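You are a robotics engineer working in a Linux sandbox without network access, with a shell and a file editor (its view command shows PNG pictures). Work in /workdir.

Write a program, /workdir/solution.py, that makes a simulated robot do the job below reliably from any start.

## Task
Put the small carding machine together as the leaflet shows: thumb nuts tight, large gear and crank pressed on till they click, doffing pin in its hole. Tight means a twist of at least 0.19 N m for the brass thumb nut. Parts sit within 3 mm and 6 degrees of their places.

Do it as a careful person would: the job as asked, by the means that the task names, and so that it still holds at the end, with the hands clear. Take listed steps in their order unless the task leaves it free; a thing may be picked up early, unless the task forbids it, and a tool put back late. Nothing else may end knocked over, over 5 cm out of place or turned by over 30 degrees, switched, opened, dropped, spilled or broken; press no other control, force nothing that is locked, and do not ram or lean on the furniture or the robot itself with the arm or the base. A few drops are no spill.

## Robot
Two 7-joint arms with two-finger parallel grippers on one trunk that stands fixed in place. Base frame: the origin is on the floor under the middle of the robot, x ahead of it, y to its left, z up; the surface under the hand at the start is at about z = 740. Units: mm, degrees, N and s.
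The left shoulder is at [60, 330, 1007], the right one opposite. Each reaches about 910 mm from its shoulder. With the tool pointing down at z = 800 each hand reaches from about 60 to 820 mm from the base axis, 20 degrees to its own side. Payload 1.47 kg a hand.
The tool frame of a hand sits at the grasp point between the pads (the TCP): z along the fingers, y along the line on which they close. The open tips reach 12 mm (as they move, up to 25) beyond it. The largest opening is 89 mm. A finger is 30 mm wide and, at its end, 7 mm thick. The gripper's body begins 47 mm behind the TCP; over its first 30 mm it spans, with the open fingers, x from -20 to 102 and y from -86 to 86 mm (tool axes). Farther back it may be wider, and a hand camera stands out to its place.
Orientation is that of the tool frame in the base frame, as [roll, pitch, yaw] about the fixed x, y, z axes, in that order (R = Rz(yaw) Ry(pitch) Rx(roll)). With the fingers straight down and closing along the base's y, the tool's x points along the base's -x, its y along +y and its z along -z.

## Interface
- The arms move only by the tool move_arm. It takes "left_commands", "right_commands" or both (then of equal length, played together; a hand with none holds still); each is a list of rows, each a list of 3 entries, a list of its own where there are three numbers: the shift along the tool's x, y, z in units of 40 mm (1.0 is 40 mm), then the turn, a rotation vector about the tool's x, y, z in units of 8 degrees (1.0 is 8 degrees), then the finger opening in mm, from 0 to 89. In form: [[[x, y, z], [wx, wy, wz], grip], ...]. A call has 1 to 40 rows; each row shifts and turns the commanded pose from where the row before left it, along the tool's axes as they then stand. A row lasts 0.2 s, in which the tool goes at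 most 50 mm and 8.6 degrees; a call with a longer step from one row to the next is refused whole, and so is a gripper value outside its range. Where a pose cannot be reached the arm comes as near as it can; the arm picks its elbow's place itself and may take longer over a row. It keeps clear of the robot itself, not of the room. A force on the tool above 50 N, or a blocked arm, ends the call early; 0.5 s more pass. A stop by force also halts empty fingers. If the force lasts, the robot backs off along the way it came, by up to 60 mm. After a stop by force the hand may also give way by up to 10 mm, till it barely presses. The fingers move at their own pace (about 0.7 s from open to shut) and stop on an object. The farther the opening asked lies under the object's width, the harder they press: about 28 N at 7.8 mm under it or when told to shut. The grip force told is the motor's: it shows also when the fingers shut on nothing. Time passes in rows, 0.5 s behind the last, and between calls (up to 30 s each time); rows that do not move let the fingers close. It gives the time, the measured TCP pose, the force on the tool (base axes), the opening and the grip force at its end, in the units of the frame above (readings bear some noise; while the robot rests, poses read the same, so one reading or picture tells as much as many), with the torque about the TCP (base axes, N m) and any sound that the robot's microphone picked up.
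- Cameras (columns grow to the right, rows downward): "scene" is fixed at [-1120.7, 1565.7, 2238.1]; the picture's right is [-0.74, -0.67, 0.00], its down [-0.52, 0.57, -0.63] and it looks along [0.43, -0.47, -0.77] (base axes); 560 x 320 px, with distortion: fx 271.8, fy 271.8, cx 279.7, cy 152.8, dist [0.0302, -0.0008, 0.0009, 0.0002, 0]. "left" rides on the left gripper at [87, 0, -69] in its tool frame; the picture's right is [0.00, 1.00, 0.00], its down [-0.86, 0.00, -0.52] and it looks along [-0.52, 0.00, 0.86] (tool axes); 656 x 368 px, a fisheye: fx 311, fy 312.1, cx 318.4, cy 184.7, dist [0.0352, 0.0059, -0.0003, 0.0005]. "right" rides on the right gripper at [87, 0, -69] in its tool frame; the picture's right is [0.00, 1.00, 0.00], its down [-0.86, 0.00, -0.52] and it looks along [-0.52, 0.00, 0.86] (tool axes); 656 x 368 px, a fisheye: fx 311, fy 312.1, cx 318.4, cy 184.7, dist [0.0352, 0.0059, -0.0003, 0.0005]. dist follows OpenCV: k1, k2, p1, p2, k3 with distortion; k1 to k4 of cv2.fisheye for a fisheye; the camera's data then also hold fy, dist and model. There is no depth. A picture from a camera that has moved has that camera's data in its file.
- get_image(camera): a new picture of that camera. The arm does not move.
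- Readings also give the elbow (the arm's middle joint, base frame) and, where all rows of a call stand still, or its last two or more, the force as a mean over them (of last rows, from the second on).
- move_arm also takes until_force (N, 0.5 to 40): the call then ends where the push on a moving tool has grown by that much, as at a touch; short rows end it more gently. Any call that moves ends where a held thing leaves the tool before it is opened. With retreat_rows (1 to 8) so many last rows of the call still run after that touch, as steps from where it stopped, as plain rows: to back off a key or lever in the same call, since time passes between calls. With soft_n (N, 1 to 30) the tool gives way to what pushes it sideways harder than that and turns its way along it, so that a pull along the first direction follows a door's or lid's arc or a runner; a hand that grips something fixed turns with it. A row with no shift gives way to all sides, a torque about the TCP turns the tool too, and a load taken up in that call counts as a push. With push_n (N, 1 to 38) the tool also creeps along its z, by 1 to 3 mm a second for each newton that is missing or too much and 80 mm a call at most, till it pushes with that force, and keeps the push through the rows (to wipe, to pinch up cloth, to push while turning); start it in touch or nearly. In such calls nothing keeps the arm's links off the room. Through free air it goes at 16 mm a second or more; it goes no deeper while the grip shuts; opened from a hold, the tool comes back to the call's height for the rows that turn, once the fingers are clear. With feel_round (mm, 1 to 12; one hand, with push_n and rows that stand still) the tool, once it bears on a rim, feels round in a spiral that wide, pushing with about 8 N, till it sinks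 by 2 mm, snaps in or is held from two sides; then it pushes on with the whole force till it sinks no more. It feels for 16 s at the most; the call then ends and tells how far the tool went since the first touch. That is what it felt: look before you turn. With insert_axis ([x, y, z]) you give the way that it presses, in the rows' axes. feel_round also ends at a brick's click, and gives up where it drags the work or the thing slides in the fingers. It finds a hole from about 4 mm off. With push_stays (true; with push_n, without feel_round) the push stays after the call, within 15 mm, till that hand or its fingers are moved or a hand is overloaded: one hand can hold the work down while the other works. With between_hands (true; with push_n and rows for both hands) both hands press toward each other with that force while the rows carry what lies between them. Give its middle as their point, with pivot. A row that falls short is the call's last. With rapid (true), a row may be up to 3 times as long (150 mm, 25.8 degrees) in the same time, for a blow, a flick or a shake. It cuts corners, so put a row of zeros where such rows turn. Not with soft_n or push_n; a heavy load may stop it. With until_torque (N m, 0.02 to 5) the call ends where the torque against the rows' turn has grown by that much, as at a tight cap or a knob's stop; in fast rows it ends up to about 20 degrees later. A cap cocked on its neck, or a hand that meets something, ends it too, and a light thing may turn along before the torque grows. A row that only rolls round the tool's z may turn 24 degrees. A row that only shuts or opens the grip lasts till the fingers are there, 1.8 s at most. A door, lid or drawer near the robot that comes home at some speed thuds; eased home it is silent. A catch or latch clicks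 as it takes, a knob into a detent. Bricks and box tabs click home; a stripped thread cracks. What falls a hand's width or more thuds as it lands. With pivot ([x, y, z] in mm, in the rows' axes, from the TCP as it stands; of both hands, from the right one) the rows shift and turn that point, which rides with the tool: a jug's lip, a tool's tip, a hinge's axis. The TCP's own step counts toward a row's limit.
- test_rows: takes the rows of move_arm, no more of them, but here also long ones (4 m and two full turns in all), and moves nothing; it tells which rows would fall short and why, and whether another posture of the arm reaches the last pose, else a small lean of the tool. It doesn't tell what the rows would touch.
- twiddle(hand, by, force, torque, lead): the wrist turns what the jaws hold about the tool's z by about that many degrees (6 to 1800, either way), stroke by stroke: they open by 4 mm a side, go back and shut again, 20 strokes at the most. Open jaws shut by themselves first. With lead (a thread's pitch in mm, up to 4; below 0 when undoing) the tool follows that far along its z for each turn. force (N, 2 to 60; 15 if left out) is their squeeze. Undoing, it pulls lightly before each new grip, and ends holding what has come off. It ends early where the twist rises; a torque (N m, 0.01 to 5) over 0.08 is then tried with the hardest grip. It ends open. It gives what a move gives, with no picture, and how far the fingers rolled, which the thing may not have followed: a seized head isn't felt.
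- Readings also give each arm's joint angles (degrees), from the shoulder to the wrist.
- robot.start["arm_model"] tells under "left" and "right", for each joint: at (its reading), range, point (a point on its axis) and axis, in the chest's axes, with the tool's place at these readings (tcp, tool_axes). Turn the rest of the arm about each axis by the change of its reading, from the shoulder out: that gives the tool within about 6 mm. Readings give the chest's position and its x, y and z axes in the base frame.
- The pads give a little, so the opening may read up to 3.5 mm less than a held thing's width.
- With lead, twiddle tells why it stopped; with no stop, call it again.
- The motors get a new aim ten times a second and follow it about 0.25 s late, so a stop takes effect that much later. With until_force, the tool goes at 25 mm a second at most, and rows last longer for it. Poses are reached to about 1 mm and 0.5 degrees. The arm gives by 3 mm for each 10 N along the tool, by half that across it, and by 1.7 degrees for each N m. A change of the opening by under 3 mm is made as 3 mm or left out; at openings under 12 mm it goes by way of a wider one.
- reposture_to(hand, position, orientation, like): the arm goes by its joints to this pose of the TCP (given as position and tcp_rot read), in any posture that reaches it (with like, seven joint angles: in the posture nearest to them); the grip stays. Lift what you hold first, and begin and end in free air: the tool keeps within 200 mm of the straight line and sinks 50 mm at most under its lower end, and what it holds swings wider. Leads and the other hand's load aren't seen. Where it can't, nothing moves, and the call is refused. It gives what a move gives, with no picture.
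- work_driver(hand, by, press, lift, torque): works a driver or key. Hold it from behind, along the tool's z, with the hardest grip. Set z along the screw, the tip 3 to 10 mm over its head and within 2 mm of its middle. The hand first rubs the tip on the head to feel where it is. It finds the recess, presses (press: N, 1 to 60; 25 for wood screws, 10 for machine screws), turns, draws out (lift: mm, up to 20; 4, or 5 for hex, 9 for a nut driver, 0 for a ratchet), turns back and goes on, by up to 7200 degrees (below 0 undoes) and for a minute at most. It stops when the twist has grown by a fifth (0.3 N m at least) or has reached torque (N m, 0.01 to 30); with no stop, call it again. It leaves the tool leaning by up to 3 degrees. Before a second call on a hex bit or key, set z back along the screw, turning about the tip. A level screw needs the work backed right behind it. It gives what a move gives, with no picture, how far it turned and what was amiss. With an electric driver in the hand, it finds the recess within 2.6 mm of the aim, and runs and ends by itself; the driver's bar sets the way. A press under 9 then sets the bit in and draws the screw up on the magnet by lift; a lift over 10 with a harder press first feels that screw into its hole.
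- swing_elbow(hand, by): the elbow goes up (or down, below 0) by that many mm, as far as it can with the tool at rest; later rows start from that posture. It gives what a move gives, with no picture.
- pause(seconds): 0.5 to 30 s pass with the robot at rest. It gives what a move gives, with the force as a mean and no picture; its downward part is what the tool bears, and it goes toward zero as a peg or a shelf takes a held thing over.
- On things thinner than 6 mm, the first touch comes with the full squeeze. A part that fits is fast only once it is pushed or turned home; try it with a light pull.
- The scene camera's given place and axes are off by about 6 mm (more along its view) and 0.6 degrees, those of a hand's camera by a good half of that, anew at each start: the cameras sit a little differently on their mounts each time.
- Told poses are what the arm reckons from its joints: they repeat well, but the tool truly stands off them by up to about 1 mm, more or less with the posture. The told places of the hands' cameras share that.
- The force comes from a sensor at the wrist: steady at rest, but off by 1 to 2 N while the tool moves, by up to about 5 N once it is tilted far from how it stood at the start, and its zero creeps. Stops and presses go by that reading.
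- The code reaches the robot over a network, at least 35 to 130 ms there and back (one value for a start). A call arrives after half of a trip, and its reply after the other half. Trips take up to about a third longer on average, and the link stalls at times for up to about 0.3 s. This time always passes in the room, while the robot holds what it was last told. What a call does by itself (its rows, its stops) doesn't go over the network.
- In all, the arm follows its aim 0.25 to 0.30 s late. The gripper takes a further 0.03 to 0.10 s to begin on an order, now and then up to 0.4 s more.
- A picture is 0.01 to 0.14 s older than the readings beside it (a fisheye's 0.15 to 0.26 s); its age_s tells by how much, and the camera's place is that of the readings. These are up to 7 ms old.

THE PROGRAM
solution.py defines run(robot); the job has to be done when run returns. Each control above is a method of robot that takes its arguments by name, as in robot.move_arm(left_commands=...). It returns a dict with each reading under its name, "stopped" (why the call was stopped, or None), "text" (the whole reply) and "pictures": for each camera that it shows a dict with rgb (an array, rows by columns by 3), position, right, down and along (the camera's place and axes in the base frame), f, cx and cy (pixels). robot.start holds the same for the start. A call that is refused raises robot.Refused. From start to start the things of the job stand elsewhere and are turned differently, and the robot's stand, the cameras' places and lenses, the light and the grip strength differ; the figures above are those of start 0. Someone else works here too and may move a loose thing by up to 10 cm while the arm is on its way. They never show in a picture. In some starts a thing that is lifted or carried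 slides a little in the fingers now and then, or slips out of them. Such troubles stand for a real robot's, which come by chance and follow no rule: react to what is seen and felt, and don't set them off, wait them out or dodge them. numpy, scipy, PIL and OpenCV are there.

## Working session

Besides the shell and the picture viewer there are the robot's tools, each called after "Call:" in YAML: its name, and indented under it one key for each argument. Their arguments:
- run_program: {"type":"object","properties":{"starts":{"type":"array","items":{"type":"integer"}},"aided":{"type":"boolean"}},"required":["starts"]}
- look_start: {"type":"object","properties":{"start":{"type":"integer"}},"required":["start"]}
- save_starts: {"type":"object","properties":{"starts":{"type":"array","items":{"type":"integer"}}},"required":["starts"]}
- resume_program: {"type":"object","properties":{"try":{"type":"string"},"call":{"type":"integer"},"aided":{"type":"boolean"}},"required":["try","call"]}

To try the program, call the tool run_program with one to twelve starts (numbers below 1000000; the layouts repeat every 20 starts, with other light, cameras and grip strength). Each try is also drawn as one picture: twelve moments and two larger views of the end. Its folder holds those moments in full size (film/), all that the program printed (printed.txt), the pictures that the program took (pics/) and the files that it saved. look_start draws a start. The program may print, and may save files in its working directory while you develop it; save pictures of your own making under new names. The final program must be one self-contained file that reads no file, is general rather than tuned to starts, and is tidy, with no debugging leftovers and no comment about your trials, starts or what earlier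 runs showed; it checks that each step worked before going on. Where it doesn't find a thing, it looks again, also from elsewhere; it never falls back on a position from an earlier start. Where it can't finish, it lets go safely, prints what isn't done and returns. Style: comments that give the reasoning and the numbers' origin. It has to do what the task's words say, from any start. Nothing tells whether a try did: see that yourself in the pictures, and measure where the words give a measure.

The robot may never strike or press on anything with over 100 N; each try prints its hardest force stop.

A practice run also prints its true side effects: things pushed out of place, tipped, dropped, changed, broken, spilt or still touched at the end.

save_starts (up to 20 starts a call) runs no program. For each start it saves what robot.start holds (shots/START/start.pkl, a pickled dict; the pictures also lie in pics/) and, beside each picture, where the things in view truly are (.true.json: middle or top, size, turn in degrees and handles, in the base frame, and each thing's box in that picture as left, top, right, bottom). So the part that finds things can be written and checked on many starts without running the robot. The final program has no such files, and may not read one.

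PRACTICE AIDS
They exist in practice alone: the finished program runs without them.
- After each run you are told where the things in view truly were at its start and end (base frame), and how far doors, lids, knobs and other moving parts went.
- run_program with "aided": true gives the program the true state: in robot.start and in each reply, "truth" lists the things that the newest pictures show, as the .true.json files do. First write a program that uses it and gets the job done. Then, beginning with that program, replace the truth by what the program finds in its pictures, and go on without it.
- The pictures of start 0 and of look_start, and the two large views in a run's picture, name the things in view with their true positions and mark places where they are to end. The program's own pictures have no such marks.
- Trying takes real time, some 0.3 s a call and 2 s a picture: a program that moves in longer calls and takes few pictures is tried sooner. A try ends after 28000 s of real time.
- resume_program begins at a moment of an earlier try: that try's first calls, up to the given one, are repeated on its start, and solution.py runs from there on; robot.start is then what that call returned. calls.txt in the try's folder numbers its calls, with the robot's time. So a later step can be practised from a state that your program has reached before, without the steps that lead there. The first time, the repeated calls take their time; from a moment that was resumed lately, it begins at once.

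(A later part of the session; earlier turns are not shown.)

```bash
cd /workdir; head -40 src/10_geometry*; awk 'length>120 {print FILENAME": "FNR": "length}' src/*; cat dev/build.py
```

```text
import collections
import contextlib
import copy
import functools
import itertools
import re

import cv2
import numpy as np
from scipy import ndimage
from scipy.spatial.transform import Rotation

# ----------------------------------------------------------------------------
# Poses are 4 x 4 matrices in mm; angles are in degrees.
# ----------------------------------------------------------------------------

X, Y, Z = np.eye(3)
TABLE = 740.0


def pose(place=(0, 0, 0), axes=None):
    T = np.eye(4)
    T[:3, 3] = place
    if axes is not None:
        T[:3, :3] = axes
    return T


def shift(x=0.0, y=0.0, z=0.0):
    return pose((x, y, z))


def turn(axis, angle):
    return pose(axes=cv2.Rodrigues(np.radians(angle) * np.asarray(axis, float))[0])


def inverse(T):
    return pose(-T[:3, :3].T @ T[:3, 3], T[:3, :3].T)


src/20_shapes.py: 149: 121
src/27_kinds.py: 28: 121
src/27_kinds.py: 92: 121
src/30_pictures.py: 135: 121
src/30_pictures.py: 221: 121
src/35_search.py: 44: 121
src/35_search.py: 158: 127
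src/45_grasps.py: 32: 125
src/45_grasps.py: 33: 132
src/45_grasps.py: 45: 127
src/45_grasps.py: 93: 132
src/45_grasps.py: 108: 121
src/45_grasps.py: 113: 129
src/45_grasps.py: 130: 123
src/50_arm.py: 193: 121
src/60_bench.py: 163: 125
src/60_bench.py: 173: 123
src/60_bench.py: 192: 128
src/60_bench.py: 195: 134
src/60_bench.py: 209: 121
src/60_bench.py: 295: 122
src/60_bench.py: 299: 128
src/60_bench.py: 417: 127
src/60_bench.py: 434: 128
src/65_looking.py: 109: 129
src/65_looking.py: 149: 124
src/65_looking.py: 170: 121
src/65_looking.py: 176: 129
src/70_job.py: 8: 121
src/70_job.py: 15: 125
src/70_job.py: 54: 126
"""build.py [--final] [--from RUNDIR CALL] extra.py..."""
import sys,glob,pickle,base64,zlib,os
os.chdir('/workdir'); a=sys.argv[1:]
src=''.join(open(f).read().rstrip('\n')+'\n\n\n' for f in sorted(glob.glob('src/*.py')))
if a[:1]==['--final']: out=src.rstrip('\n')+'\n'
else:
    out=src
    if a[:1]==['--from']:
        d=glob.glob(f'runs/{a[1]}*')[0]
        out+=f"_N0={a[2]}\n_STATE='{base64.b64encode(zlib.compress(open(f'{d}/state_{a[2]}.pkl','rb').read())).decode()}'\n"; a=a[3:]
    else: out+='_STATE=None\n'
    if a[:1]==['--until']: out+=f'_UNTIL={a[1]}\n'; a=a[2:]
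    out+=open('dev/debug.py').read()+''.join(open(f).read() for f in a)
compile(out,'s','exec'); open('solution.py','w').write(out); print(len(out.split('\n')),'lines')
```

```bash
cd /workdir; cat tmp/w.py | head -50; (timeout 500 python3 tmp/w.py 9 12 > tmp/w_a.txt 2>&1 &) ; timeout 500 python3 tmp/w.py 16 17 > tmp/w_b.txt 2>&1; sleep 20; cat tmp/w_a.txt tmp/w_b.txt | cut -c1-220
```

```text
# whole job without robot: all routes, viewpoints, brace
import sys; A=sys.argv[1:]; sys.argv=sys.argv[:1]
exec(open('tmp/p.py').read().split("if __name__")[0])
PARK=lambda a:down(300,380*a.outward,1250,180)
class Fake:
    def __init__(s,eye): s.eye=eye
def dry(i):
    b=bench(i,False); out=[]; t0=time.time(); tt=[0,0]
    G=b.frame_place(); b.frame.T=G
    def visit(arm,goal,by_feel=False):
        t1=time.time(); goals,tight=b.route(arm,goal); tt[0]+=time.time()-t1; tt[1]+=1
        if tight: out.append('TIGHT')
        put(arm,goal)
    def put(arm,T):
        arm.T=T; arm.width=arm.grasp.width if arm.held else arm.grip
        if arm.held: arm.held.T=T@arm.hold
    b.visit=visit
    for a in b.arms:
        a.look=lambda a=a:Fake((a.T@a.mount)[:3,3]); a.creep=lambda goal,*k,a=a:(put(a,goal),k[0]==3)[1]
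    def sight(arm):
        if b.frame_known_to is not arm:
            b.engage(arm); b.views(arm,b.frame.T[:3,3],WIDE_HEIGHT,(-85,85)); b.frame_known_to=arm
    for seat in SEATS:
      b.tried=[]
      try:
        for k in range(4):
            t,arm=b.choose(seat); sight(arm); m,c=b.plan_next(t,seat); m=m or b.plan_rescue(t); arm=m.arm; sight(arm)
            mid=t.middle; b.views(arm,mid,CLOSE_HEIGHT+t.top-mid[2]+0.3*t.shape.radius,(-35,35),t)
            arm.grip=m.opening; T=t.T@m.grasp.T; visit(arm,T@shift(0,0,-STANDOFF))
            arm.held,arm.grasp,arm.hold=t,m.grasp,inverse(m.grasp.T if m.grasp.square is None else m.grasp.square); put(arm,moved(T,35*Z))
            way=b.frame.T[:3,:3]@seat.way
            if m.grasp.final and seat.way[1]:
                b.brace(seat)
                if not b.bracing: out.append('UNBRACED')
                else: put(b.arms[0],moved(b.arms[0].T,11*b.frame.T[:3,1]))
            visit(arm,moved(m.goal@m.grasp.put,way*(seat.lead-seat.stop+HOVER) if m.grasp.final else 35*Z))
            arm.held=None; arm.grip=release_width(m.grasp); put(arm,m.goal@m.grasp.put@shift(0,0,-STANDOFF)); t.T=m.goal
            if m.grasp.final: out.append(f'{seat.name[:2]}{arm.side[0]}{c:.0f}' if c>4.5 or k else '.'); break
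            out.append(f'{seat.name[:2].upper()}{arm.side[0]}{c:.0f}')
        t.seat=pose(-seat.way*seat.stop)@inverse(b.frame.T)@m.goal; b.move_frame(b.frame.T)
        if b.bracing:
            b.bracing=False; put(b.arms[0],moved(b.arms[0].T,60*Z+6*b.frame.T[:3,1])); b.park(b.arms[0]); b.frame_known_to=None
        sight(arm); b.views(arm,t.middle,CLOSE_HEIGHT+0.5*t.shape.radius+20,(-35,35),t)
      except (Trouble,AttributeError) as e:
        out.append(f'FAIL[{seat.name} {e} held={bool(arm.held)}]'); arm.held=None; t.seat=seat.T; b.move_frame(b.frame.T); b.bracing=False
        for a in b.arms: put(a,PARK(a))
    print(i,' '.join(out).replace('. ','.'),round(time.time()-t0),'s; routes',tt[1],round(tt[0]),'s',flush=True)
for i in map(int,A): dry(i)
9 ...BLl12 bll0 .drr11 ......NUl23 nur1 ...por5 ... 80 s; routes 154 17 s
16 ...BLl8 bll0 .drr11 ......NUl32 nur1 ...por6 ... 61 s; routes 154 18 s
17 .....drr10 ......NUl16 nul0 ....... 54 s; routes 150 18 s
```

```bash
cd /workdir; cat src/70_job.py
```

```text
# ----------------------------------------------------------------------------
# The job.
# ----------------------------------------------------------------------------

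ATTEMPTS = 20  # for each step, counting the moves that only lay a part anew
REPEATS = 5  # of one and the same trouble
SEATED = 2.0  # mm short of its seat at which a part counts as home; the task allows 3
# The same for a nut, which is only 2 mm higher on its stud's tip, and for parts that are yet to be pressed over a catch.
HOME = {"nut": 1.2, **dict.fromkeys(CLICKING, 6)}
TIGHT = 0.25  # N m: a third over what the task asks, and within what the fingers' friction gives
# Offsets along the frame's x and y at which a part that meets an edge is tried again: across the
# walls while it is still high, and all round once it is low enough for its grooves or studs.
LOW = 14
HIGH_HOPS = np.array([(0, y) for y in (0.5, -0.5, 1.5, -1.5, 2.7, -2.7, 4, -4)])
LOW_HOPS = np.array([(r * np.cos(a), r * np.sin(a)) for r, n in ((1.1, 6), (2.1, 10)) for a in np.arange(n) * 2 * np.pi / n])


class Assembler(Inspector):
    placed = None  # the part that is in its seat but not yet checked, and the move that brought it
    bracing = False

    def close_on(self, arm, thing, grasp):
        """From the standoff, go gently to a grasp and close the fingers on the thing."""
        T = thing.T @ grasp.T
        thing.upset = True
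        arm.go(T @ shift(0, 0, -22), 12)
        if arm.creep(T, 5, 4) and gap(arm.T, T)[0] > 2:
            raise Trouble(f"the fingers met something on their way to the {thing.kind.name}")
        # The pads centre the thing between them; along them, it stays where it lay.
        x, _, z = (inverse(arm.T) @ T)[:3, 3]
        arm.jaws(0)
        if not -3.5 - grasp.give * grasp.width < arm.width - grasp.width < 3 or arm.width < 1:
            raise Trouble(f"the fingers did not close on the {thing.kind.name}")
        arm.held, arm.grasp, arm.origin, arm.way_out = thing, grasp, arm.T, Z
        arm.hold = shift(x, 0, z) @ inverse(grasp.T if grasp.square is None else grasp.square)

    def let_go(self, arm):
        arm.held = None
        arm.jaws(release_width(arm.grasp))
        arm.back_off(-STANDOFF * arm.T[:3, 2])

    def together(self, paths, **options):
        """Move hands at once, each through its poses; gives the reason if they were stopped."""
        rows = {f"{arm.side}_commands": arm.rows_through(poses) for arm, poses in paths.items()}
        reply = self.robot.move_arm(**rows, **options)
        for arm in paths:
            arm.read(reply)
        return reply["stopped"]

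    def carry_frame(self, places, force):
        """Both hands make the frame's own moves from wherever they are, so they don't work against each other."""
        for first in range(0, len(places) - 1, 40):
            start, *rest = places[first:first + 41]
            stopped = self.together({arm: [F @ inverse(start) @ arm.T for F in rest] for arm in self.arms}, until_force=force)
            if stopped:
                raise Trouble(f"the frame did not get through: {stopped}")

    def lower_frame(self):
        flat = standing(*self.frame.T[:2, 3], TABLE, heading(self.frame.T[:3, 0]))
        drops = {arm: (arm.T - flat @ inverse(arm.hold))[2, 3] + 1.5 for arm in self.arms if arm.held}
        self.together({arm: [moved(arm.T, -Z * drop * k / 10) for k in range(1, 11)] for arm, drop in drops.items()},
                      until_force=18)
        for arm in drops:
            self.let_go(arm)
        self.move_frame(flat)

    def place_frame(self):
        """Bring the frame to where it is built on. It weighs 18 N, which is more than one hand may carry."""
        def stands_at(goal):
            return np.less(gap(goal, self.frame.T), (12, FRAME_PLAY)).all() and self.frame.T[2, 3] < TABLE + 1.5

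        self.sight_frame(self.frame_known_to or self.arms[0])
        goal = self.frame_place()
        if stands_at(goal):
            return True
        path, pair = self.plan_carry(goal)
        for arm in self.arms:
            self.park(arm)
        for arm, grasp in zip(self.arms, pair):
            arm.grip = grasp.width + FRAME_SPARE
            self.visit(arm, self.frame.T @ grasp.T @ shift(0, 0, -60))
            self.check_frame(arm.look())
        self.frame_known_to, start = None, self.frame.T
        for arm, grasp in zip(self.arms, pair):
            self.close_on(arm, self.frame, grasp)
        self.carry_frame([between(start, path[0], k / 8) for k in range(9)], 25)
        self.carry_frame(path, 18)
        self.lower_frame()
        self.sight_frame(self.arms[0])
        return stands_at(goal)

    def check_frame(self, picture):
        """In place, half of its edges or more are borne out; chance does so for a third."""
        others = self.others(self.frame)
        if picture.shows_enough(self.frame, others) and agreement(FRAME, self.frame.T, [picture], others, 2.5) < 0.36:
            self.frame_known_to = None
            raise Trouble("the frame is not where it was")

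    def choose(self, seat):
        """The loose part that is easiest to bring to this seat, and the arm for it."""
        if not self.loose(seat.name):
            self.survey_again(KINDS[seat.name])
        if not self.loose(seat.name):
            raise Trouble(f"no {seat.name} was found")
        plans = {thing: self.plan_direct(thing, seat) for thing in self.loose(seat.name)}
        thing = min(plans, key=lambda thing: plans[thing][1] - 5 * thing.worth)
        move, cost = plans[thing]
        return thing, move.arm if cost < REGRASP_COST + 3 else self.arms[int(thing.middle[1] < 0)]

    def fetch(self, seat):
        """Pick up a part for this seat; gives the move that it is held for."""
        thing, arm = self.choose(seat)
        for _ in range(3):
            self.sight_frame(arm)
            pictures = self.examine(arm, thing)
            if not pictures:
                self.things.remove(thing)
                raise Trouble(f"the {seat.name} is gone")
            move = self.plan_next(thing, seat)[0] or self.plan_rescue(thing)
            if move is None:
                raise Trouble(f"no way was found to grip the {seat.name}")
            if move.arm is arm:
                break
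            arm = move.arm
        else:
            self.sight_frame(arm)
            pictures = []
        before = thing.T
        self.tried.append((arm, thing.T @ move.grasp.T))
        arm.grip = move.opening
        self.visit(arm, thing.T @ move.grasp.T @ shift(0, 0, -STANDOFF))
        picture = arm.look()
        others = self.others(thing)
        # From this close a mm makes 2.5 pixels; a part that is gone leaves a worth of about 0.15.
        if (not self.refit(thing, pictures + [picture]) or thing.kind.deviation(thing.T, before)[0] > 4
                or picture.shows_enough(thing, others) and worth(thing.kind, thing.T, [picture], others, 2.5) < 0.25):
            raise Trouble(f"the {seat.name} is not where it was")
        unladen = arm.force[2]
        self.close_on(arm, thing, move.grasp)
        if arm.creep(moved(arm.T, 35 * Z), 15, 3):
            arm.check_grip()
            raise Trouble(f"the {seat.name} is stuck")
        arm.load, arm.snapped = np.clip(unladen - arm.force[2], 0, 5), False
        return move

    def check_hold(self, arm):
        """Look how the part sits in the fingers; gives the picture. It can turn about the closing line and
        slide along the pads as well, but the more a fit has of that, the more clearly better it has to be."""
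        thing, picture = arm.held, arm.look()
        pivot = arm.T @ shift(0, 0, finger_tip(arm.width) - 5)
        fits = [fit(thing.shape, thing.T, [picture], np.array([slide, 0.2, slide, 0.2, swivel, 0.2]), pivot,
                    searches=int(swivel > 1)) for slide, swivel in ((0.5, 0.4), (0.5, 6), (3, 5))]
        scores = [agreement(thing.shape, T, [picture], within=2) for T in fits]
        if max(scores) < 0.42:
            raise Trouble(f"the {thing.kind.name} has shifted in the fingers")
        thing.T = fits[np.argmax(np.subtract(scores, (0, 0.06, 0.12)))]
        arm.hold = inverse(arm.T) @ thing.T
        picture.blinds.append(Thing(thing.shape, thing.T))
        return picture

    def lay_down(self, move):
        arm, thing, T = move.arm, move.arm.held, move.goal @ move.grasp.put
        self.visit(arm, moved(T, 35 * Z))
        arm.creep(moved(T, -5 * Z), 3 + arm.load)
        self.let_go(arm)
        thing.T = move.goal

    def put_back(self, arm):
        """The part may have swung round in the fingers, so all the way is gone by feel."""
        arm.creep(moved(arm.T, 40 * arm.way_out), 15, 5)
        arm.check_grip()
        arm.way_out, goal = Z, arm.origin
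        self.visit(arm, moved(goal, Z * max(35, (arm.T - goal)[2, 3])), by_feel=True)
        arm.creep(moved(goal, -10 * Z), 4 + arm.load, 5)
        arm.check_grip()
        self.let_go(arm)

    def brace(self, seat):
        """Set the left fingers against the far wall, as nearly in line with the push as there is room.
        Without any, the frame's own weight has to hold it."""
        def further(option):
            T, opening, touching = option
            return (self.strain(left, T) + tightness(self.hand_room(left, T, opening, self.things))
                    + tightness(self.hand_room(left, touching, opening, self.others(self.frame)) + 2))

        left, F = self.arms[0], self.frame.T
        option, _ = cheapest([
            (abs(aside) / 15 + (99 - y) / 4 + abs(opening - 50) / 20 + (z > 90),
             (F @ down(seat.T[0, 3] + aside, y, z, yaw), opening, F @ down(seat.T[0, 3] + aside, 85, z, yaw)))
            for aside in (0, -15, 15, -40, 40, -65, 65) for y in (99, 91) for z in (88.5, 102)
            for opening in (50, 35, 75, 15) for yaw in (90, -90)], further)
        if option:
            T, left.grip, _ = option
            self.visit(left, moved(T, 30 * Z))
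            self.bracing = True
            if left.creep(T, 4, 4) or not left.creep(moved(T, -20 * F[:3, 1]), 3, 1.5):
                raise Trouble("the frame is not where it was")

    def unbrace(self):
        """The left arm gives under the push, so the frame may have slid by some mm."""
        left, self.frame_known_to = self.arms[0], None
        if self.bracing:
            self.bracing = False
            left.back_off(6 * self.frame.T[:3, 1])
            left.creep(moved(left.T, 60 * Z), 10, 5)
            self.park(left)

    def feel_in(self, arm, seat):
        way, start = self.frame.T[:3, :3] @ seat.way, arm.T
        arm.play(arm.still(3), push_n=seat.push, feel_round=3, insert_axis=(-way @ arm.T[:3, :3]).tolist())
        # The frame slides only under some 10 N.
        if np.linalg.norm(np.cross((arm.T - start)[:3, 3], way)) > 2.5 and seat.push >= 10:
            self.frame_known_to = None

    def insert(self, seat, move):
        """Bring the held part to its seat, as far as it is to be brought in the fingers."""
        arm = move.arm
        local, lead = inverse(self.frame.T) @ move.goal, seat.lead - seat.stop
        way = self.frame.T[:3, :3] @ seat.way
        home = HOME.get(seat.name, SEATED)

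        def tool(out, x=0, y=0):
            return moved(self.frame.T @ shift(x, y) @ local, way * out) @ inverse(arm.hold)

        def short():
            return (arm.T - tool(0))[:3, 3] @ way

        def press(*hop):
            """Till a part is low, nothing should take its weight."""
            if short() < LOW + 6 or not arm.creep(tool(LOW - 2, *hop), 3.5, 2):
                arm.creep(tool(-1.5, *hop), 4 + arm.load * way[2], 2)

        def hop_about(hops, low, high):
            """Gives the hop that was tried last, if any."""
            last = np.zeros(2)
            for hop in hops:
                if low < short() < high:
                    arm.go(tool(short() + 3, *hop), 1.5)
                    press(*hop)
                    last = hop
            return last

        self.visit(arm, tool(lead + HOVER))
        arm.way_out = way
        for _ in range(2):
            self.check_frame(self.check_hold(arm))
            if not self.allows(arm, arm.posture(tool(0)), 1) or self.hand_room(
                    arm, tool(0), release_width(arm.grasp), self.others(arm.held)) < -3:
                raise Trouble(f"the {seat.name} has shifted in the fingers")
            arm.go(tool(lead + 6), 6)
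            press()
            if not seat.push:
                hop_about(LOW_HOPS + hop_about(HIGH_HOPS, LOW, lead + 4), SEATED, min(LOW, lead + 4))
            elif home < short() < lead + 4 or seat.name in CLICKING:
                touched = short()
                self.feel_in(arm, seat)
                if home < short() < touched - 2 and not arm.empty:  # it has found its hole, but sticks in it
                    self.feel_in(arm, seat._replace(push=seat.push + 6))
            arm.check_grip()
            if short() <= home:
                if seat.name == "pan":  # drawn against the end board, its front is clear of the lip
                    arm.creep(tool(0, -6), 3, 1)
                    arm.creep(moved(arm.T, -way * (seat.stop + 1.5)), 4 + arm.load, 1.5)
                arm.held.seat, self.placed = pose(-seat.way * seat.stop) @ local, (arm.held, move)
                return
            arm.back_off(way * (lead + HOVER - short()))
            if self.frame_known_to is None:
                break
        raise Trouble(f"the {seat.name} did not go in")

    def tighten(self, arm):
        """The thread's pitch is 1 mm, a nut takes some six turns, and a call's 20 strokes make over two."""
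        arm.held = None
        for _ in range(4):
            stopped = arm.read(arm.robot.twiddle(hand=arm.side, by=1800, lead=1.0, torque=TIGHT))
            arm.grip = arm.width
            if stopped:
                break
        arm.back_off(-STANDOFF * arm.T[:3, 2])
        return "torque asked" in (stopped or "")

    def press_home(self, arm, thing):
        """The pads' friction may not carry the whole push, so press on the hub's end with the shut fingers.
        A push fit takes up to 35 N."""
        axis, face = thing.T[:3, 2], apply(thing.T, (0, 0, thing.shape.holes[:, 3].max()))
        arm.jaws(0)
        edge = apply(arm.T, (15 * np.sign(-axis @ arm.T[:3, 0]), 0, finger_tip(0)))
        T = moved(arm.T, face - edge)
        arm.go(moved(T, 10 * axis), 6)
        arm.creep(moved(T, -15 * axis), 4, 2)
        arm.play(arm.still(8), push_n=38)
        if not arm.snapped:
            arm.back_off(10 * axis)
            arm.creep(moved(arm.T, -45 * axis), 40, 1.5)
        arm.back_off(45 * axis)

    def fasten(self, seat):
        """Finish with the part that the fingers hold in its seat."""
        thing, (arm, *_) = self.placed
        self.frame_known_to = None  # it stands loose, and may have been shoved
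        if seat.name == "nut":
            thing.fast = self.tighten(arm)
            return
        self.let_go(arm)
        if seat.name in CLICKING and not arm.snapped:
            self.press_home(arm, thing)
        thing.fast = arm.snapped or seat.name not in CLICKING
        if seat.way[1]:
            self.unbrace()

    def take_hold_again(self, seat):
        thing, move = self.placed
        if seat.way[1]:
            self.brace(seat)
        move.arm.grip = release_width(move.grasp) + 2
        self.visit(move.arm, thing.T @ move.grasp.T @ shift(0, 0, -STANDOFF))
        self.close_on(move.arm, thing, move.grasp)
        if seat.push:
            self.feel_in(move.arm, seat)

    def inspect(self, seat):
        """Look at the placed part; tells whether it is home and fast. It was felt to be in its seat, so a
        fit elsewhere has to be clearly better. A part that is not even on its way in is a loose thing again."""
        thing, (arm, *_) = self.placed
        self.sight_frame(arm)
        kind, others, way = thing.kind, self.others(thing), self.frame.T[:3, :3] @ seat.way
        thing.T = self.frame.T @ thing.seat
        pictures = self.views(arm, thing.middle, CLOSE_HEIGHT + 0.5 * kind.shape.radius + 20, (-35, 35), thing)
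        if seat.name == "crank":  # it swings with the drum
            thing.T = fit(CRANK, thing.T, pictures, np.array([0, 0, 0, 0, 0, 12]), thing.T, others)
            thing.seat = inverse(self.frame.T) @ thing.T
        near = fit(kind.shape, thing.T, pictures, np.array([0.7, 0.7, 0.5, 0.5, 0.5, 0.5]), others=others, searches=0)
        far = settle(kind, thing.T, pictures, others)
        worths = [worth(kind, T, pictures, others) for T in (near, far)]
        found = far if worths[1] > worths[0] + 0.08 else near
        out = (apply(found, kind.shape.middle) - thing.middle) @ way
        in_line = max(worths) > 0.15 and np.less(kind.deviation(found, moved(thing.T, out * way)), (4.5, 8)).all()
        if in_line and out < 2.5 and thing.fast:
            self.placed = None
            return True
        if in_line and seat.push:
            thing.T = moved(thing.T, max(out, 0) * way)
            return False
        thing.T, thing.seat, self.placed = found, None, None
        raise Trouble(f"the {seat.name} does not sit right")

    def build(self, seat):
        """One try at a step; tells whether it is done."""
        if self.placed is None:
            move = self.fetch(seat)
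            if not move.grasp.final:
                self.lay_down(move)
                return False
            if seat.way[1]:
                self.brace(seat)
            self.insert(seat, move)
        elif self.inspect(seat):
            return True
        else:
            self.take_hold_again(seat)
        self.fasten(seat)
        return self.inspect(seat)

    def recover(self):
        """Put back what the hands still hold, draw them clear, and look for what has slipped out."""
        self.unbrace()
        slipped = []
        for arm in self.arms:
            if arm.held and (arm.empty or arm.held.seat is not None):
                slipped += [(arm, arm.held)] * (arm.held is not self.frame and arm.held.seat is None)
                arm.held = None
        if any(arm.held is self.frame for arm in self.arms):
            self.lower_frame()
        for arm in self.arms:
            if arm.held:
                self.put_back(arm)
            elif self.travel_room(arm, arm.T) < TRAVEL_ROOM:
                arm.jaws(max(arm.grip, arm.width + 6, 12))
                arm.creep(arm.T @ shift(0, 0, -STANDOFF), 10, 5)
        for arm, thing in slipped:
            thing.T = standing(*thing.middle[:2], TABLE) @ thing.kind.rests[0]
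            if not self.look_round(arm, thing):
                self.things.remove(thing)

    def attempt(self, step):
        """Try a step till it is done."""
        troubles, troubled, self.tried = collections.Counter(), False, []
        for _ in range(ATTEMPTS):
            try:
                if troubled:
                    self.recover()
                troubled = False
                if step():
                    return
            except (Trouble, self.robot.Refused) as trouble:
                troubles[str(trouble)] += 1
                if troubles[str(trouble)] == REPEATS:
                    raise
                print(f"Trying again, as {trouble}.")
                troubled = True
        raise Trouble("it was tried too often")


def run(robot):
    job = Assembler(robot)
    steps = [("frame", job.place_frame)] + [(seat.name, functools.partial(job.build, seat)) for seat in SEATS]
    try:
        job.survey()
        while steps:
            job.attempt(steps[0][1])
            steps.pop(0)
        print("The carding machine is put together.")
    except (Trouble, robot.Refused) as trouble:
        print(f"Stopped, as {trouble}. Not done: {', '.join(name for name, _ in steps)}.")
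    with contextlib.suppress(Trouble, robot.Refused):
        job.recover()
    for arm in job.arms:
        with contextlib.suppress(Trouble, robot.Refused):
            job.park(arm)
```

```bash
cd /workdir; sleep 30; cat tmp/w_a.txt | cut -c1-220; pgrep -fa "tmp/w.py"; cat src/45_grasps.py; cat dev/debug.py
```

```text
9 ...BLl12 bll0 .drr11 ......NUl23 nur1 ...por5 ... 80 s; routes 154 17 s
12 .blr5 ...TIGHT drr12 ror10 ....nul6 NUl22 nur2 ...por5 ... 88 s; routes 153 26 s
# ----------------------------------------------------------------------------
# How the parts can be held, and where they go.
# ----------------------------------------------------------------------------

# T: the tool in the part's frame; width: the part's between the pads; cost: how much worse it is
# than the best one; final: whether the part can be built in when held so; put: the tool in the frame
# of the part's goal as it lets go; give: the share of the width that may go as the part turns square between
# the pads; square: what T then becomes, if that is known.
Grasp = collections.namedtuple("Grasp", "T width cost final put give square", defaults=(None, 0, None))


def tilt_of(T):
    return angle_between(T[..., :3, 2], -Z)


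def grasps(point, across, toward, width, depth, final=(), spins=(0, 180), slides=(0, -9, 9), cost=0, pitches=None):
    """Grasps of a point, with the pads closing across and the fingers pointing toward, their tips so
    deep beyond it. They may be spun about the fingers' direction, pitched about the closing line and
    slid along the pads' width. final lists the pitches fit for building in, the best first."""
    start = pose(point, np.array([np.cross(across, toward), across, toward]).T)
    best = final[0] if final else 0
    return [Grasp(start @ turn(Z, spin) @ turn(Y, pitch) @ shift(slide, 0, depth - finger_tip(width)), width,
                  cost + min(abs(pitch - best), 60) / 15 + abs(slide) / 5, pitch in final)
            for spin in spins for pitch in pitches or {*final, *range(-180, 180, 15)} for slide in slides]


def by_the_shaft(at, rolls, pitch, final=False):
    """Grasps across a shaft, rolled about it from upright and with the hand leaning off the part's body.
    The deeper the shaft lies between the pads, the further it can sag before it runs off them."""
    return [grasp for roll in rolls for spin, lean in ((0, pitch * np.sign(at)), (180, -pitch * np.sign(at)))
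            for depth in (17, 13, 9)
            for grasp in grasps((0, 0, at), apply(turn(Z, roll), X), apply(turn(Z, roll), -Y), 7.6 if at > 0 else 8.8, depth,
                                [lean] * final, [spin], [0], min(abs(abs(roll) - abs(rolls[0])) / 3, 5) + (17 - depth) / 5, [lean])]


def across_the_rail(at, roll):
    R = turn(X, roll)
    return grasps((at, 0, 6), apply(R, Y), apply(R, -Z), np.abs(apply(R, Y)) @ (0, 17.6, 12), 3, slides=[0],
                  cost=abs(at) / 40 + (roll % 90 > 0), pitches=[0, 180])


def by_the_rim(angle, slant):
    """Grasps of the large gear's rim. Where it stands on its hub, the hand has to come at it slanting."""
    point, ways = apply(turn(Z, angle), (53, 0, 4)), [turn(Z, angle) @ turn(Y, tilt) for tilt in (slant, 0)]
    askew, square = (grasps(point, apply(R, Z), apply(R, -X), 8 + slant / 4, 6, slides=[0], cost=2, pitches=[0]) for R in ways)
    return [grasp._replace(give=slant / 80, square=other.T) for grasp, other in zip(askew, square)]


def by_the_corner(height, width, pitches, final=()):
    """Slanting grasps of a round thing that lies low, with the pads' corners just past its middle."""
    return grasps((0, 0, height), Y, -Z, width, 1, final, ROUND, (-9, 9), 2, pitches)


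def pinches(thing):
    """All ways to get the pads round some piece of a thing as it lies: the tool's poses, the widths and
    the costs. Where the pads meet it askew, it turns itself square as they close; but it must not still be
    getting wider at their edges."""
    skin = apply(thing.T, thing.shape.skin[::1 + len(thing.shape.skin) // 1500])
    cells = np.unique((skin - thing.middle) @ thing.T[:3, :3] // 20, axis=0, return_inverse=True)[1].ravel()
    along = heading(max(thing.T[:3, :3].T * (thing.shape.high - thing.shape.low)[:, None], key=lambda v: v[:2] @ v[:2]))
    turns = np.array([down(0, 0, 0, yaw) @ turn(X, roll) @ turn(Y, pitch) for yaw in np.arange(0, 180, 15) + along
                      for roll in (0, -15, 15, -30, 30, -50, 50) for pitch in range(-60, 61, 15)])
    found, span = [], 40 if thing.shape.radius < 40 else 25  # the jaws go round all of a small thing
    for centre in [thing.middle] + [skin[cells == cell].mean(0) for cell in set(cells)]:
        x, y, z = np.moveaxis((skin[np.linalg.norm(skin - centre, axis=1) < 45] - centre) @ turns[:, :3, :3], -1, 0)
        for depth in -3, 1, 5, 10:
            ends, inner_ends = (np.array([
                np.where((np.abs(x) < 15 - edge) & (np.abs(y) < span) & (z < depth - edge), side * y, -99).max(1)
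                for side in (-1, 1)]) for edge in (0, 3))
            good = ((ends - inner_ends).max(0) < 1) & (ends.sum(0) > 2)
            tools, widths = moved(turns[good], centre), ends.sum(0)[good]
            tools[:, :3, 3] += (tools[:, :3, 1] * (widths / 2 - ends[0, good])[:, None]
                                + tools[:, :3, 2] * (depth - finger_tip(widths))[:, None])
            costs = np.linalg.norm(centre - thing.middle) / 15 + widths / 10 - depth / 5 + tilt_of(tools) / 30
            found += [(tools @ turn(Z, spin), widths, costs) for spin in (0, 180)]
    return map(np.concatenate, zip(*found))


ROUND = range(0, 360, 15)
SLANTS = (-45, 45, -60, 60)  # for posts and pin that lie: they can't be stood on the table to be gripped anew
HUB_PITCHES = (-10, -15, -20)  # keep the wrist off the table while a gear goes on sideways
GRASPS = {
    "block": grasps((0, 0, 15), Y, -Z, 24.8, 5, [0], pitches=[0]) + grasps((0, 0, 11), Y, -Z, 24.8, -1, cost=1)
    + grasps((0, 0, 11), X, -Z, 31.8, 2, cost=1) + grasps((0, 0, 11), Z, Y, 22, 0, cost=1),
    "pan": grasps((-47.6, 0, 24), X, -Z, 2.8, 10, [0]),
    # The drum is wider than the hand opens. Its 0.4 N m would twist its shaft between upright pads, which
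    # hold 0.3 N m by friction; with the hand rolled, most of it bears on their faces instead.
    "drum": by_the_shaft(93, (65, -65, 60, -60, 55, -55, 50, -50), 12, True) + by_the_shaft(93, (50, -50, 35, -35), 0)
    + by_the_shaft(-66, (50, -50, 35, -35), 0),
    # The roller sags when held by its shaft. Held by its body, it goes in next to the drum with the hand slanting.
    "roller": [grasp for roll in (0, -15, 15, -30, 30) for grasp in grasps(
        (0, 0, 0), apply(turn(Z, roll), X), apply(turn(Z, roll), -Y), 42.9, 5, [0], slides=[0], pitches=[0, -30, 30])]
    + [grasp._replace(cost=grasp.cost + 6) for grasp in by_the_shaft(91, (15, -15, 20, -20, 10, -10, 0, 30, -30, 45, -45), 0, True)]
    + by_the_shaft(-66, (0, 20, -20, 40, -40), 0),
    "rail": [grasp for x in (-27, 27) for grasp in grasps((x, 0, 9), Y, -Z, 17.6, 3, [0], slides=[0])]
    + [grasp for x in (-90, -60, 0, 60, 90) for roll in (0, -20, 20, 90) for grasp in across_the_rail(x, roll)],
    "nut": grasps((0, 0, 12.3), Y, -Z, 26, 4.3, [0], ROUND, pitches=range(-90, 91, 15))
    + by_the_corner(12.3, 26, (135, -135, 150, -150)),
    "small gear": grasps((0, 0, 14.5), Y, -Z, 21.2, 3.1, HUB_PITCHES, ROUND, [0])
    + grasps((0, 0, 5), Y, -Z, 37, 2.5, spins=range(0, 360, 30), cost=2),
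    "large gear": grasps((0, 0, 20), Y, -Z, 25.4, 8, HUB_PITCHES, ROUND, [0])
    + [grasp for angle in ROUND for slant in (0, 35) for grasp in by_the_rim(angle, slant)],
    "crank": grasps((0, 0, 10), Y, -Z, 23.6, 4.5, HUB_PITCHES, (0, -30, 30), [0])
    + grasps((0, 0, 7.9), Z, Y, 15.8, 2, pitches=[0, 180], cost=1)
    + grasps((52, 0, 42), Y, -Z, 16, 4, spins=range(0, 360, 30), cost=1),
    "post": grasps((0, 0, 52), Y, -Z, 13.8, 6, (0, -15, 15), ROUND) + by_the_corner(48, 13.8, SLANTS, SLANTS),
    "brush": grasps((0, 0, 19.5), X, -Z, 22, 5.5, [0], slides=(0, -15, 15))
    + grasps((0, 0, 19.5), X, Z, 22, 2, cost=2, pitches=[0]) + grasps((0, 0, 13), Z, X, 26, 3, cost=2, pitches=(0, 180)),
    "pin": grasps((0, 0, 98), Y, -Z, 16.5, 7, (0, -15, 15), ROUND) + by_the_corner(98, 16.5, SLANTS, SLANTS)}
# Pairs of grasps that have the frame's middle between them: by its end bars, or by its walls.
FRAME_GRASPS = [pair for one, other in [
    [((-147.3, 0, 44), X, 24.7), ((148, 0, 27), X, 20)],
    *[[((near, y, 76), Y, 17.8), ((far, -y, 76), Y, 17.8)] for near, far in ((-125, 115), (-70, 95)) for y in (-WALL_Y, WALL_Y)]]
    for pair in itertools.product(*[grasps(point, across, -Z, width, 7, slides=[0], pitches=[0])
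                                    for point, across, width in (one, other)])]

# T: the part's place in the frame; way: the direction it comes from; lead: how far out it may first
# touch; stop: how far out it is let go; push: the force that takes it home, if it is felt in.
Seat = collections.namedtuple("Seat", "name T lead stop push way", defaults=(0, 0, Z))
SIDES = (-WALL_Y, WALL_Y)
ALONG_SHAFT = turn(X, 90)
HANGING = ALONG_SHAFT @ turn(Z, -90)
CLICKING = ("large gear", "crank")
# In the leaflet's order.
SEATS = [
    *[Seat("block", shift(x, y, 62.2), 22, push=10) for x in (DRUM_X, ROLLER_X) for y in SIDES],
    # The pan is brought in over the lip at its front, and only then drawn back and set down.
    Seat("pan", shift(-97, 0, 50.2), 35, stop=5),
    Seat("drum", shift(DRUM_X, 0, SHAFT_Z) @ ALONG_SHAFT, 60),
    # For want of room for the fingers, the roller slides the last bit down its slots by itself, and a rail down its studs.
    Seat("roller", shift(ROLLER_X, 0, SHAFT_Z) @ ALONG_SHAFT, 30, stop=5),
    *[Seat("rail", shift(20.5, y, WALL_TOP), 21, stop=11) for y in SIDES],
    # The thread takes a nut 3 mm down its stud.
    *[Seat("nut", shift(x, y, RAIL_TOP), 9, stop=5.8, push=5) for x, y in zip(STUDS_X * 2, SIDES + SIDES[::-1])],
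    Seat("small gear", shift(DRUM_X, -75, SHAFT_Z) @ HANGING, 33, push=12, way=-Y),
    Seat("large gear", shift(ROLLER_X, -75, SHAFT_Z) @ HANGING, 18, push=20, way=-Y),
    Seat("crank", shift(DRUM_X, -93, SHAFT_Z) @ HANGING, 15, push=20, way=-Y),
    *[Seat("post", shift(DRUM_X, y, RAIL_TOP - 10.5), 10.5, push=8) for y in SIDES],
    Seat("brush", shift(DRUM_X, 0, 132.8), 10),
    Seat("pin", shift(PIN_X, WALL_Y, 28), 56, push=6)]
# ---- development only ----
import pickle as _pk, base64 as _b64, time as _time, zlib as _zl, traceback as _tb
_LOG=open('log.txt','w'); _PICS=open('pics.stream','wb'); _N=[globals().get('_N0',0)]; _NP=[0]; _JOB=[]; _T0=_time.time()
def _f(x):
    if isinstance(x,np.ndarray) and x.shape==(4,4): return f'<{np.round(x[:3,3],1).tolist()} hx{heading(x[:3,0]):.1f} z{np.round(x[:3,2],3).tolist()}>'
    if isinstance(x,(np.ndarray,float,np.floating)): return np.round(x,2).tolist()
    if isinstance(x,(list,tuple)) and x and isinstance(x[0],(float,np.floating)): return np.round(x,2).tolist()
    return x
def log(*a): print(' '.join(str(_f(x)) for x in a).replace(', ',','),file=_LOG,flush=True)
class _Spy:
    def __init__(s,robot):
        s._r=robot; s.start=robot.start; s.Refused=robot.Refused
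        if _STATE: s.start=dict(robot.pause(seconds=0.5)); _N[0]+=1; s.start['pictures']={k:dict(right=X,down=Y,along=Z,position=X) for k in('left','right')}
    def __getattr__(s,name):
        def call(**k):
            _N[0]+=1
            try: r=getattr(s._r,name)(**k)
            except s.Refused as e: log(f'  #{_N[0]} {name} REFUSED',e); raise
            side=k.get('hand') or k.get('camera') or ('right' if 'right_commands' in k and 'left_commands' not in k else 'left' if 'left_commands' in k else getattr(s,'_side') if '_side' in s.__dict__ else 'left')
            s._side=side
            opts={a:(len(b) if 'commands' in a else _f(b)) for a,b in k.items() if a not in('hand','camera','position','orientation','like','insert_axis')}
            extra=[l for l in r['text'].split('\n') if l and not l.startswith(('left_','right_','chest','t:','stops so far')) and 'joints allow' not in l]
            if name in('get_image',): log(f'  #{_N[0]} image {side} P{_NP[0]}',r.get(side+'_position'))
            elif side+'_position' in r: log(f'  #{_N[0]} t{r["t"]:.0f} {side[0]} {name[:5]}',*[f'{a[:7]}={b}' for a,b in opts.items()],r[side+'_position'],r[side+'_tcp_rot'],'F',r[side+'_ft_force'],'M',r[side+'_wrist_torque'],'w',r[side+'_width'],r[side+'_grip_force'],'q',[round(q) for q in r[side+'_joint angles']],'ely',round(r[side+'_elbow'][1]),*[e.replace('stopped in row','STOP').replace('the force on the tool changed by as much as was asked; the commanded pose now lies on the row','touch').replace("'s line, as far along as the tool got",'')[:260] for e in extra])
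            else: log(f'  #{_N[0]} {name}',*extra)
            if 'left_commands' in k and 'right_commands' in k: log('        r',r['right_position'],r['right_tcp_rot'],'F',r['right_ft_force'],'M',r['right_wrist_torque'],'w',r['right_width'],'q',[round(q) for q in r['right_joint angles']],'ely',round(r['right_elbow'][1]))
            return r
        return call
def _spylook(s):
    data=s.robot.get_image(camera=s.side)['pictures'][s.side]; c=dict(data); c['rgb']=cv2.imencode('.png',data['rgb'])[1]; j=_JOB[0]
    c.update(tcp=(s.T[:3,3],s.T[:3,:3]),hand=s.side,width=s.width,v2=1,mount=s.mount,tint=s.tint,call=_N[0],things=[(t.kind.name,t.T,t.seat is not None) for t in j.things],held=j.things.index(s.held) if s.held in j.things else None)
    _pk.dump(c,_PICS); _PICS.flush(); p=Picture(data,s.T,s.width,s.mount,s.tint); p.number=_NP[0]; _NP[0]+=1
    return p
Arm.look=_spylook
def checkpoint(job,step):
    st=dict(things=[(t.kind.name,t.T,t.seat,t.worth) for t in job.things],room=job.room.__dict__,known=job.frame_known_to and job.frame_known_to.side,
        arms={a.side:dict(mount=a.mount,grip=a.grip,tint=a.tint) for a in job.arms},step=step,call=_N[0])
    _pk.dump(st,open(f'state_{_N[0]}.pkl','wb')); log(f'== STEP {step} {"frame" if step==0 else "end" if step>len(SEATS) else SEATS[step-1].name} call {_N[0]} real {_time.time()-_T0:.0f} cpu {_time.process_time():.0f}')
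def restore(job,st):
    job.things=[]
    for n,T,seat,w in st['things']: t=Thing(KINDS[n].shape,T,KINDS[n],w); t.seat=seat; job.things.append(t)
    job.frame,job.trays=job.things[0],job.things[1:3]; job.room=Room.__new__(Room); job.room.__dict__.update(st['room'])
    for a in job.arms:
        a.__dict__.update(st['arms'][a.side])
        if a.mount[0,3]<50: a.mount=pose((87,0,-69),Rotation.from_euler('xyz',(-31.13,0,90),degrees=True).as_matrix())@a.mount
    job.frame_known_to={a.side:a for a in job.arms}.get(st['known']); return st['step']
def _trace(cls,name,after,before=None):
    f=getattr(cls,name)
    def g(s,*a,**k):
        b=before(s,*a) if before else None; r=f(s,*a,**k); after(s,r,b,*a); return r
    setattr(cls,name,g)
def _d(A,B): return np.r_[A[:3,3]-B[:3,3],rotation_vector(A@inverse(B))].round(1)
_trace(Inspector,'refit',lambda s,r,b,t,P,*a: log('refit',t.kind.name,r,t.T,'by',_d(t.T,b),'w',t.worth,[worth(t.kind,t.T,[p],s.others(t)) for p in P]),lambda s,t,*a:t.T)
_trace(Inspector,'fit_frame',lambda s,r,b,arm,P: log('frame',arm.side,r,s.frame.T,'by',_d(s.frame.T,b),'w',s.frame.worth),lambda s,*a:s.frame.T)
_trace(Inspector,'find_parts',lambda s,r,b,*a: [log('found',t.kind.name,t.T,t.worth) for t in s.things if t.seat is None]+[log('mount',a.mount[:3,3],Rotation.from_matrix(a.mount[:3,:3]).as_euler('xyz',degrees=True)) for a in s.arms]+[log('room',s.room.low,s.room.high,s.room.foot.min())])
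def _hold(s,r,b,arm):
    D=arm.hold@inverse(b); p=[0,0,finger_tip(arm.width)-5]; bl=r.blinds.pop(); ag=[agreement(arm.held.shape,arm.T@h,[r],within=2) for h in (b,arm.hold)]; r.blinds.append(bl)
    log('hold',arm.held.kind.name,apply(D,p)-p,rotation_vector(D),'agree',ag,'frame',agreement(FRAME,s.frame.T,[r],s.others(s.frame)))
_trace(Assembler,'check_hold',_hold,lambda s,arm:arm.hold)
_trace(Assembler,'fetch',lambda s,r,b,seat: log('fetched',seat.name,r.arm.side,'final',r.grasp.final,'tilt',tilt_of(r.arm.T),'goal',r.goal))
_ins=Assembler.insert
def _insert(s,seat,move):
    arm=move.arm; rd=arm.read; last=[None]
    def read(reply):
        r=rd(reply)
        if arm.held:
            d=_d(inverse(s.frame.T)@arm.held.T,inverse(s.frame.T)@move.goal)
            if np.linalg.norm(d[:3])<seat.lead+12: log('     rel',d)
        return r
    arm.read=read
    try: return _ins(s,seat,move)
    finally: del arm.read
Assembler.insert=_insert
_conf=Assembler.inspect
def _confirm(s,seat):
    global worth
    w=worth; t=s.placed[0]
    def spy(k,T,P,o,*_):
        v=w(k,T,P,o)
        if k is t.kind: log('confirm',k.name,_d(inverse(s.frame.T)@T,t.seat),'w',v)
        return v
    worth=spy
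    try: return _conf(s,seat)
    finally: worth=w
Assembler.inspect=_confirm
_print=print
def print(*a,**k):
    if 'file' in k: return _print(*a,**k)
    log('!!',*a)
    if '_DROP' not in globals() or 'Trying' not in str(a[0]): _print(f'#{_N[0]}',*[str(x).replace('Trying again, as the ','')[:90] for x in a])
_RNG=np.random.default_rng(); _DROPPED=set()
def _drops():
    tr=Arm.travel
    def travel(s,goals,pace=1,**o):
        t=s.held
        if t and not o and t.seat is None and t.kind.name!='frame' and id(t) not in _DROPPED:
            _DROPPED.add(id(t))
            if _RNG.random()<_DROP.get(t.kind.name,_DROP['']):
                P=[(n,T) for n,(A,B) in enumerate(zip([s.T,*goals],goals)) for T in s.path(A,B,45,8)]; k=int(_RNG.integers(0,len(P))); a=max(k-3,0)
                if a: tr(s,goals[:P[a][0]]+[P[a][1]],pace)
                R=s.rows_through(([T for n,T in P]+[P[-1][1]]*3)[a+(a>0):k+3])
                for r in R[-3:]: r[2]=min(89,s.width+14)
                s.play(R); s.rest(); log('!! DROP',t.kind.name,t.T,'in frame',apply(inverse(_JOB[0].frame.T),t.middle)); s.jaws(0)
                raise Trouble('dropped '+t.kind.name)
        return tr(s,goals,pace,**o)
    Arm.travel=travel
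def run(robot):
    if '_DROP' in globals(): _drops()
    robot=_Spy(robot); job=Assembler(robot); _JOB.append(job)
    steps=[job.place_frame]+[functools.partial(job.build,seat) for seat in SEATS]; k=0
    try:
        if _STATE: k=restore(job,_pk.loads(_zl.decompress(_b64.b64decode(_STATE))))
        else: job.survey()
        while k<min(len(steps),globals().get('_UNTIL',99)):
            checkpoint(job,k)
            try: job.attempt(steps[k])
            except Trouble as e:
                if '_DROP' not in globals() or k<10: raise
                print('SKIPPED step',k,e); job.recover()
            k+=1
        checkpoint(job,k); print('done',k)
        for a in job.arms: job.park(a)
    except (Trouble,robot.Refused) as e: print('STOPPED at step',k,e)
    except Exception: log(_tb.format_exc()); print('CRASH',_tb.format_exc()[-140:])
```

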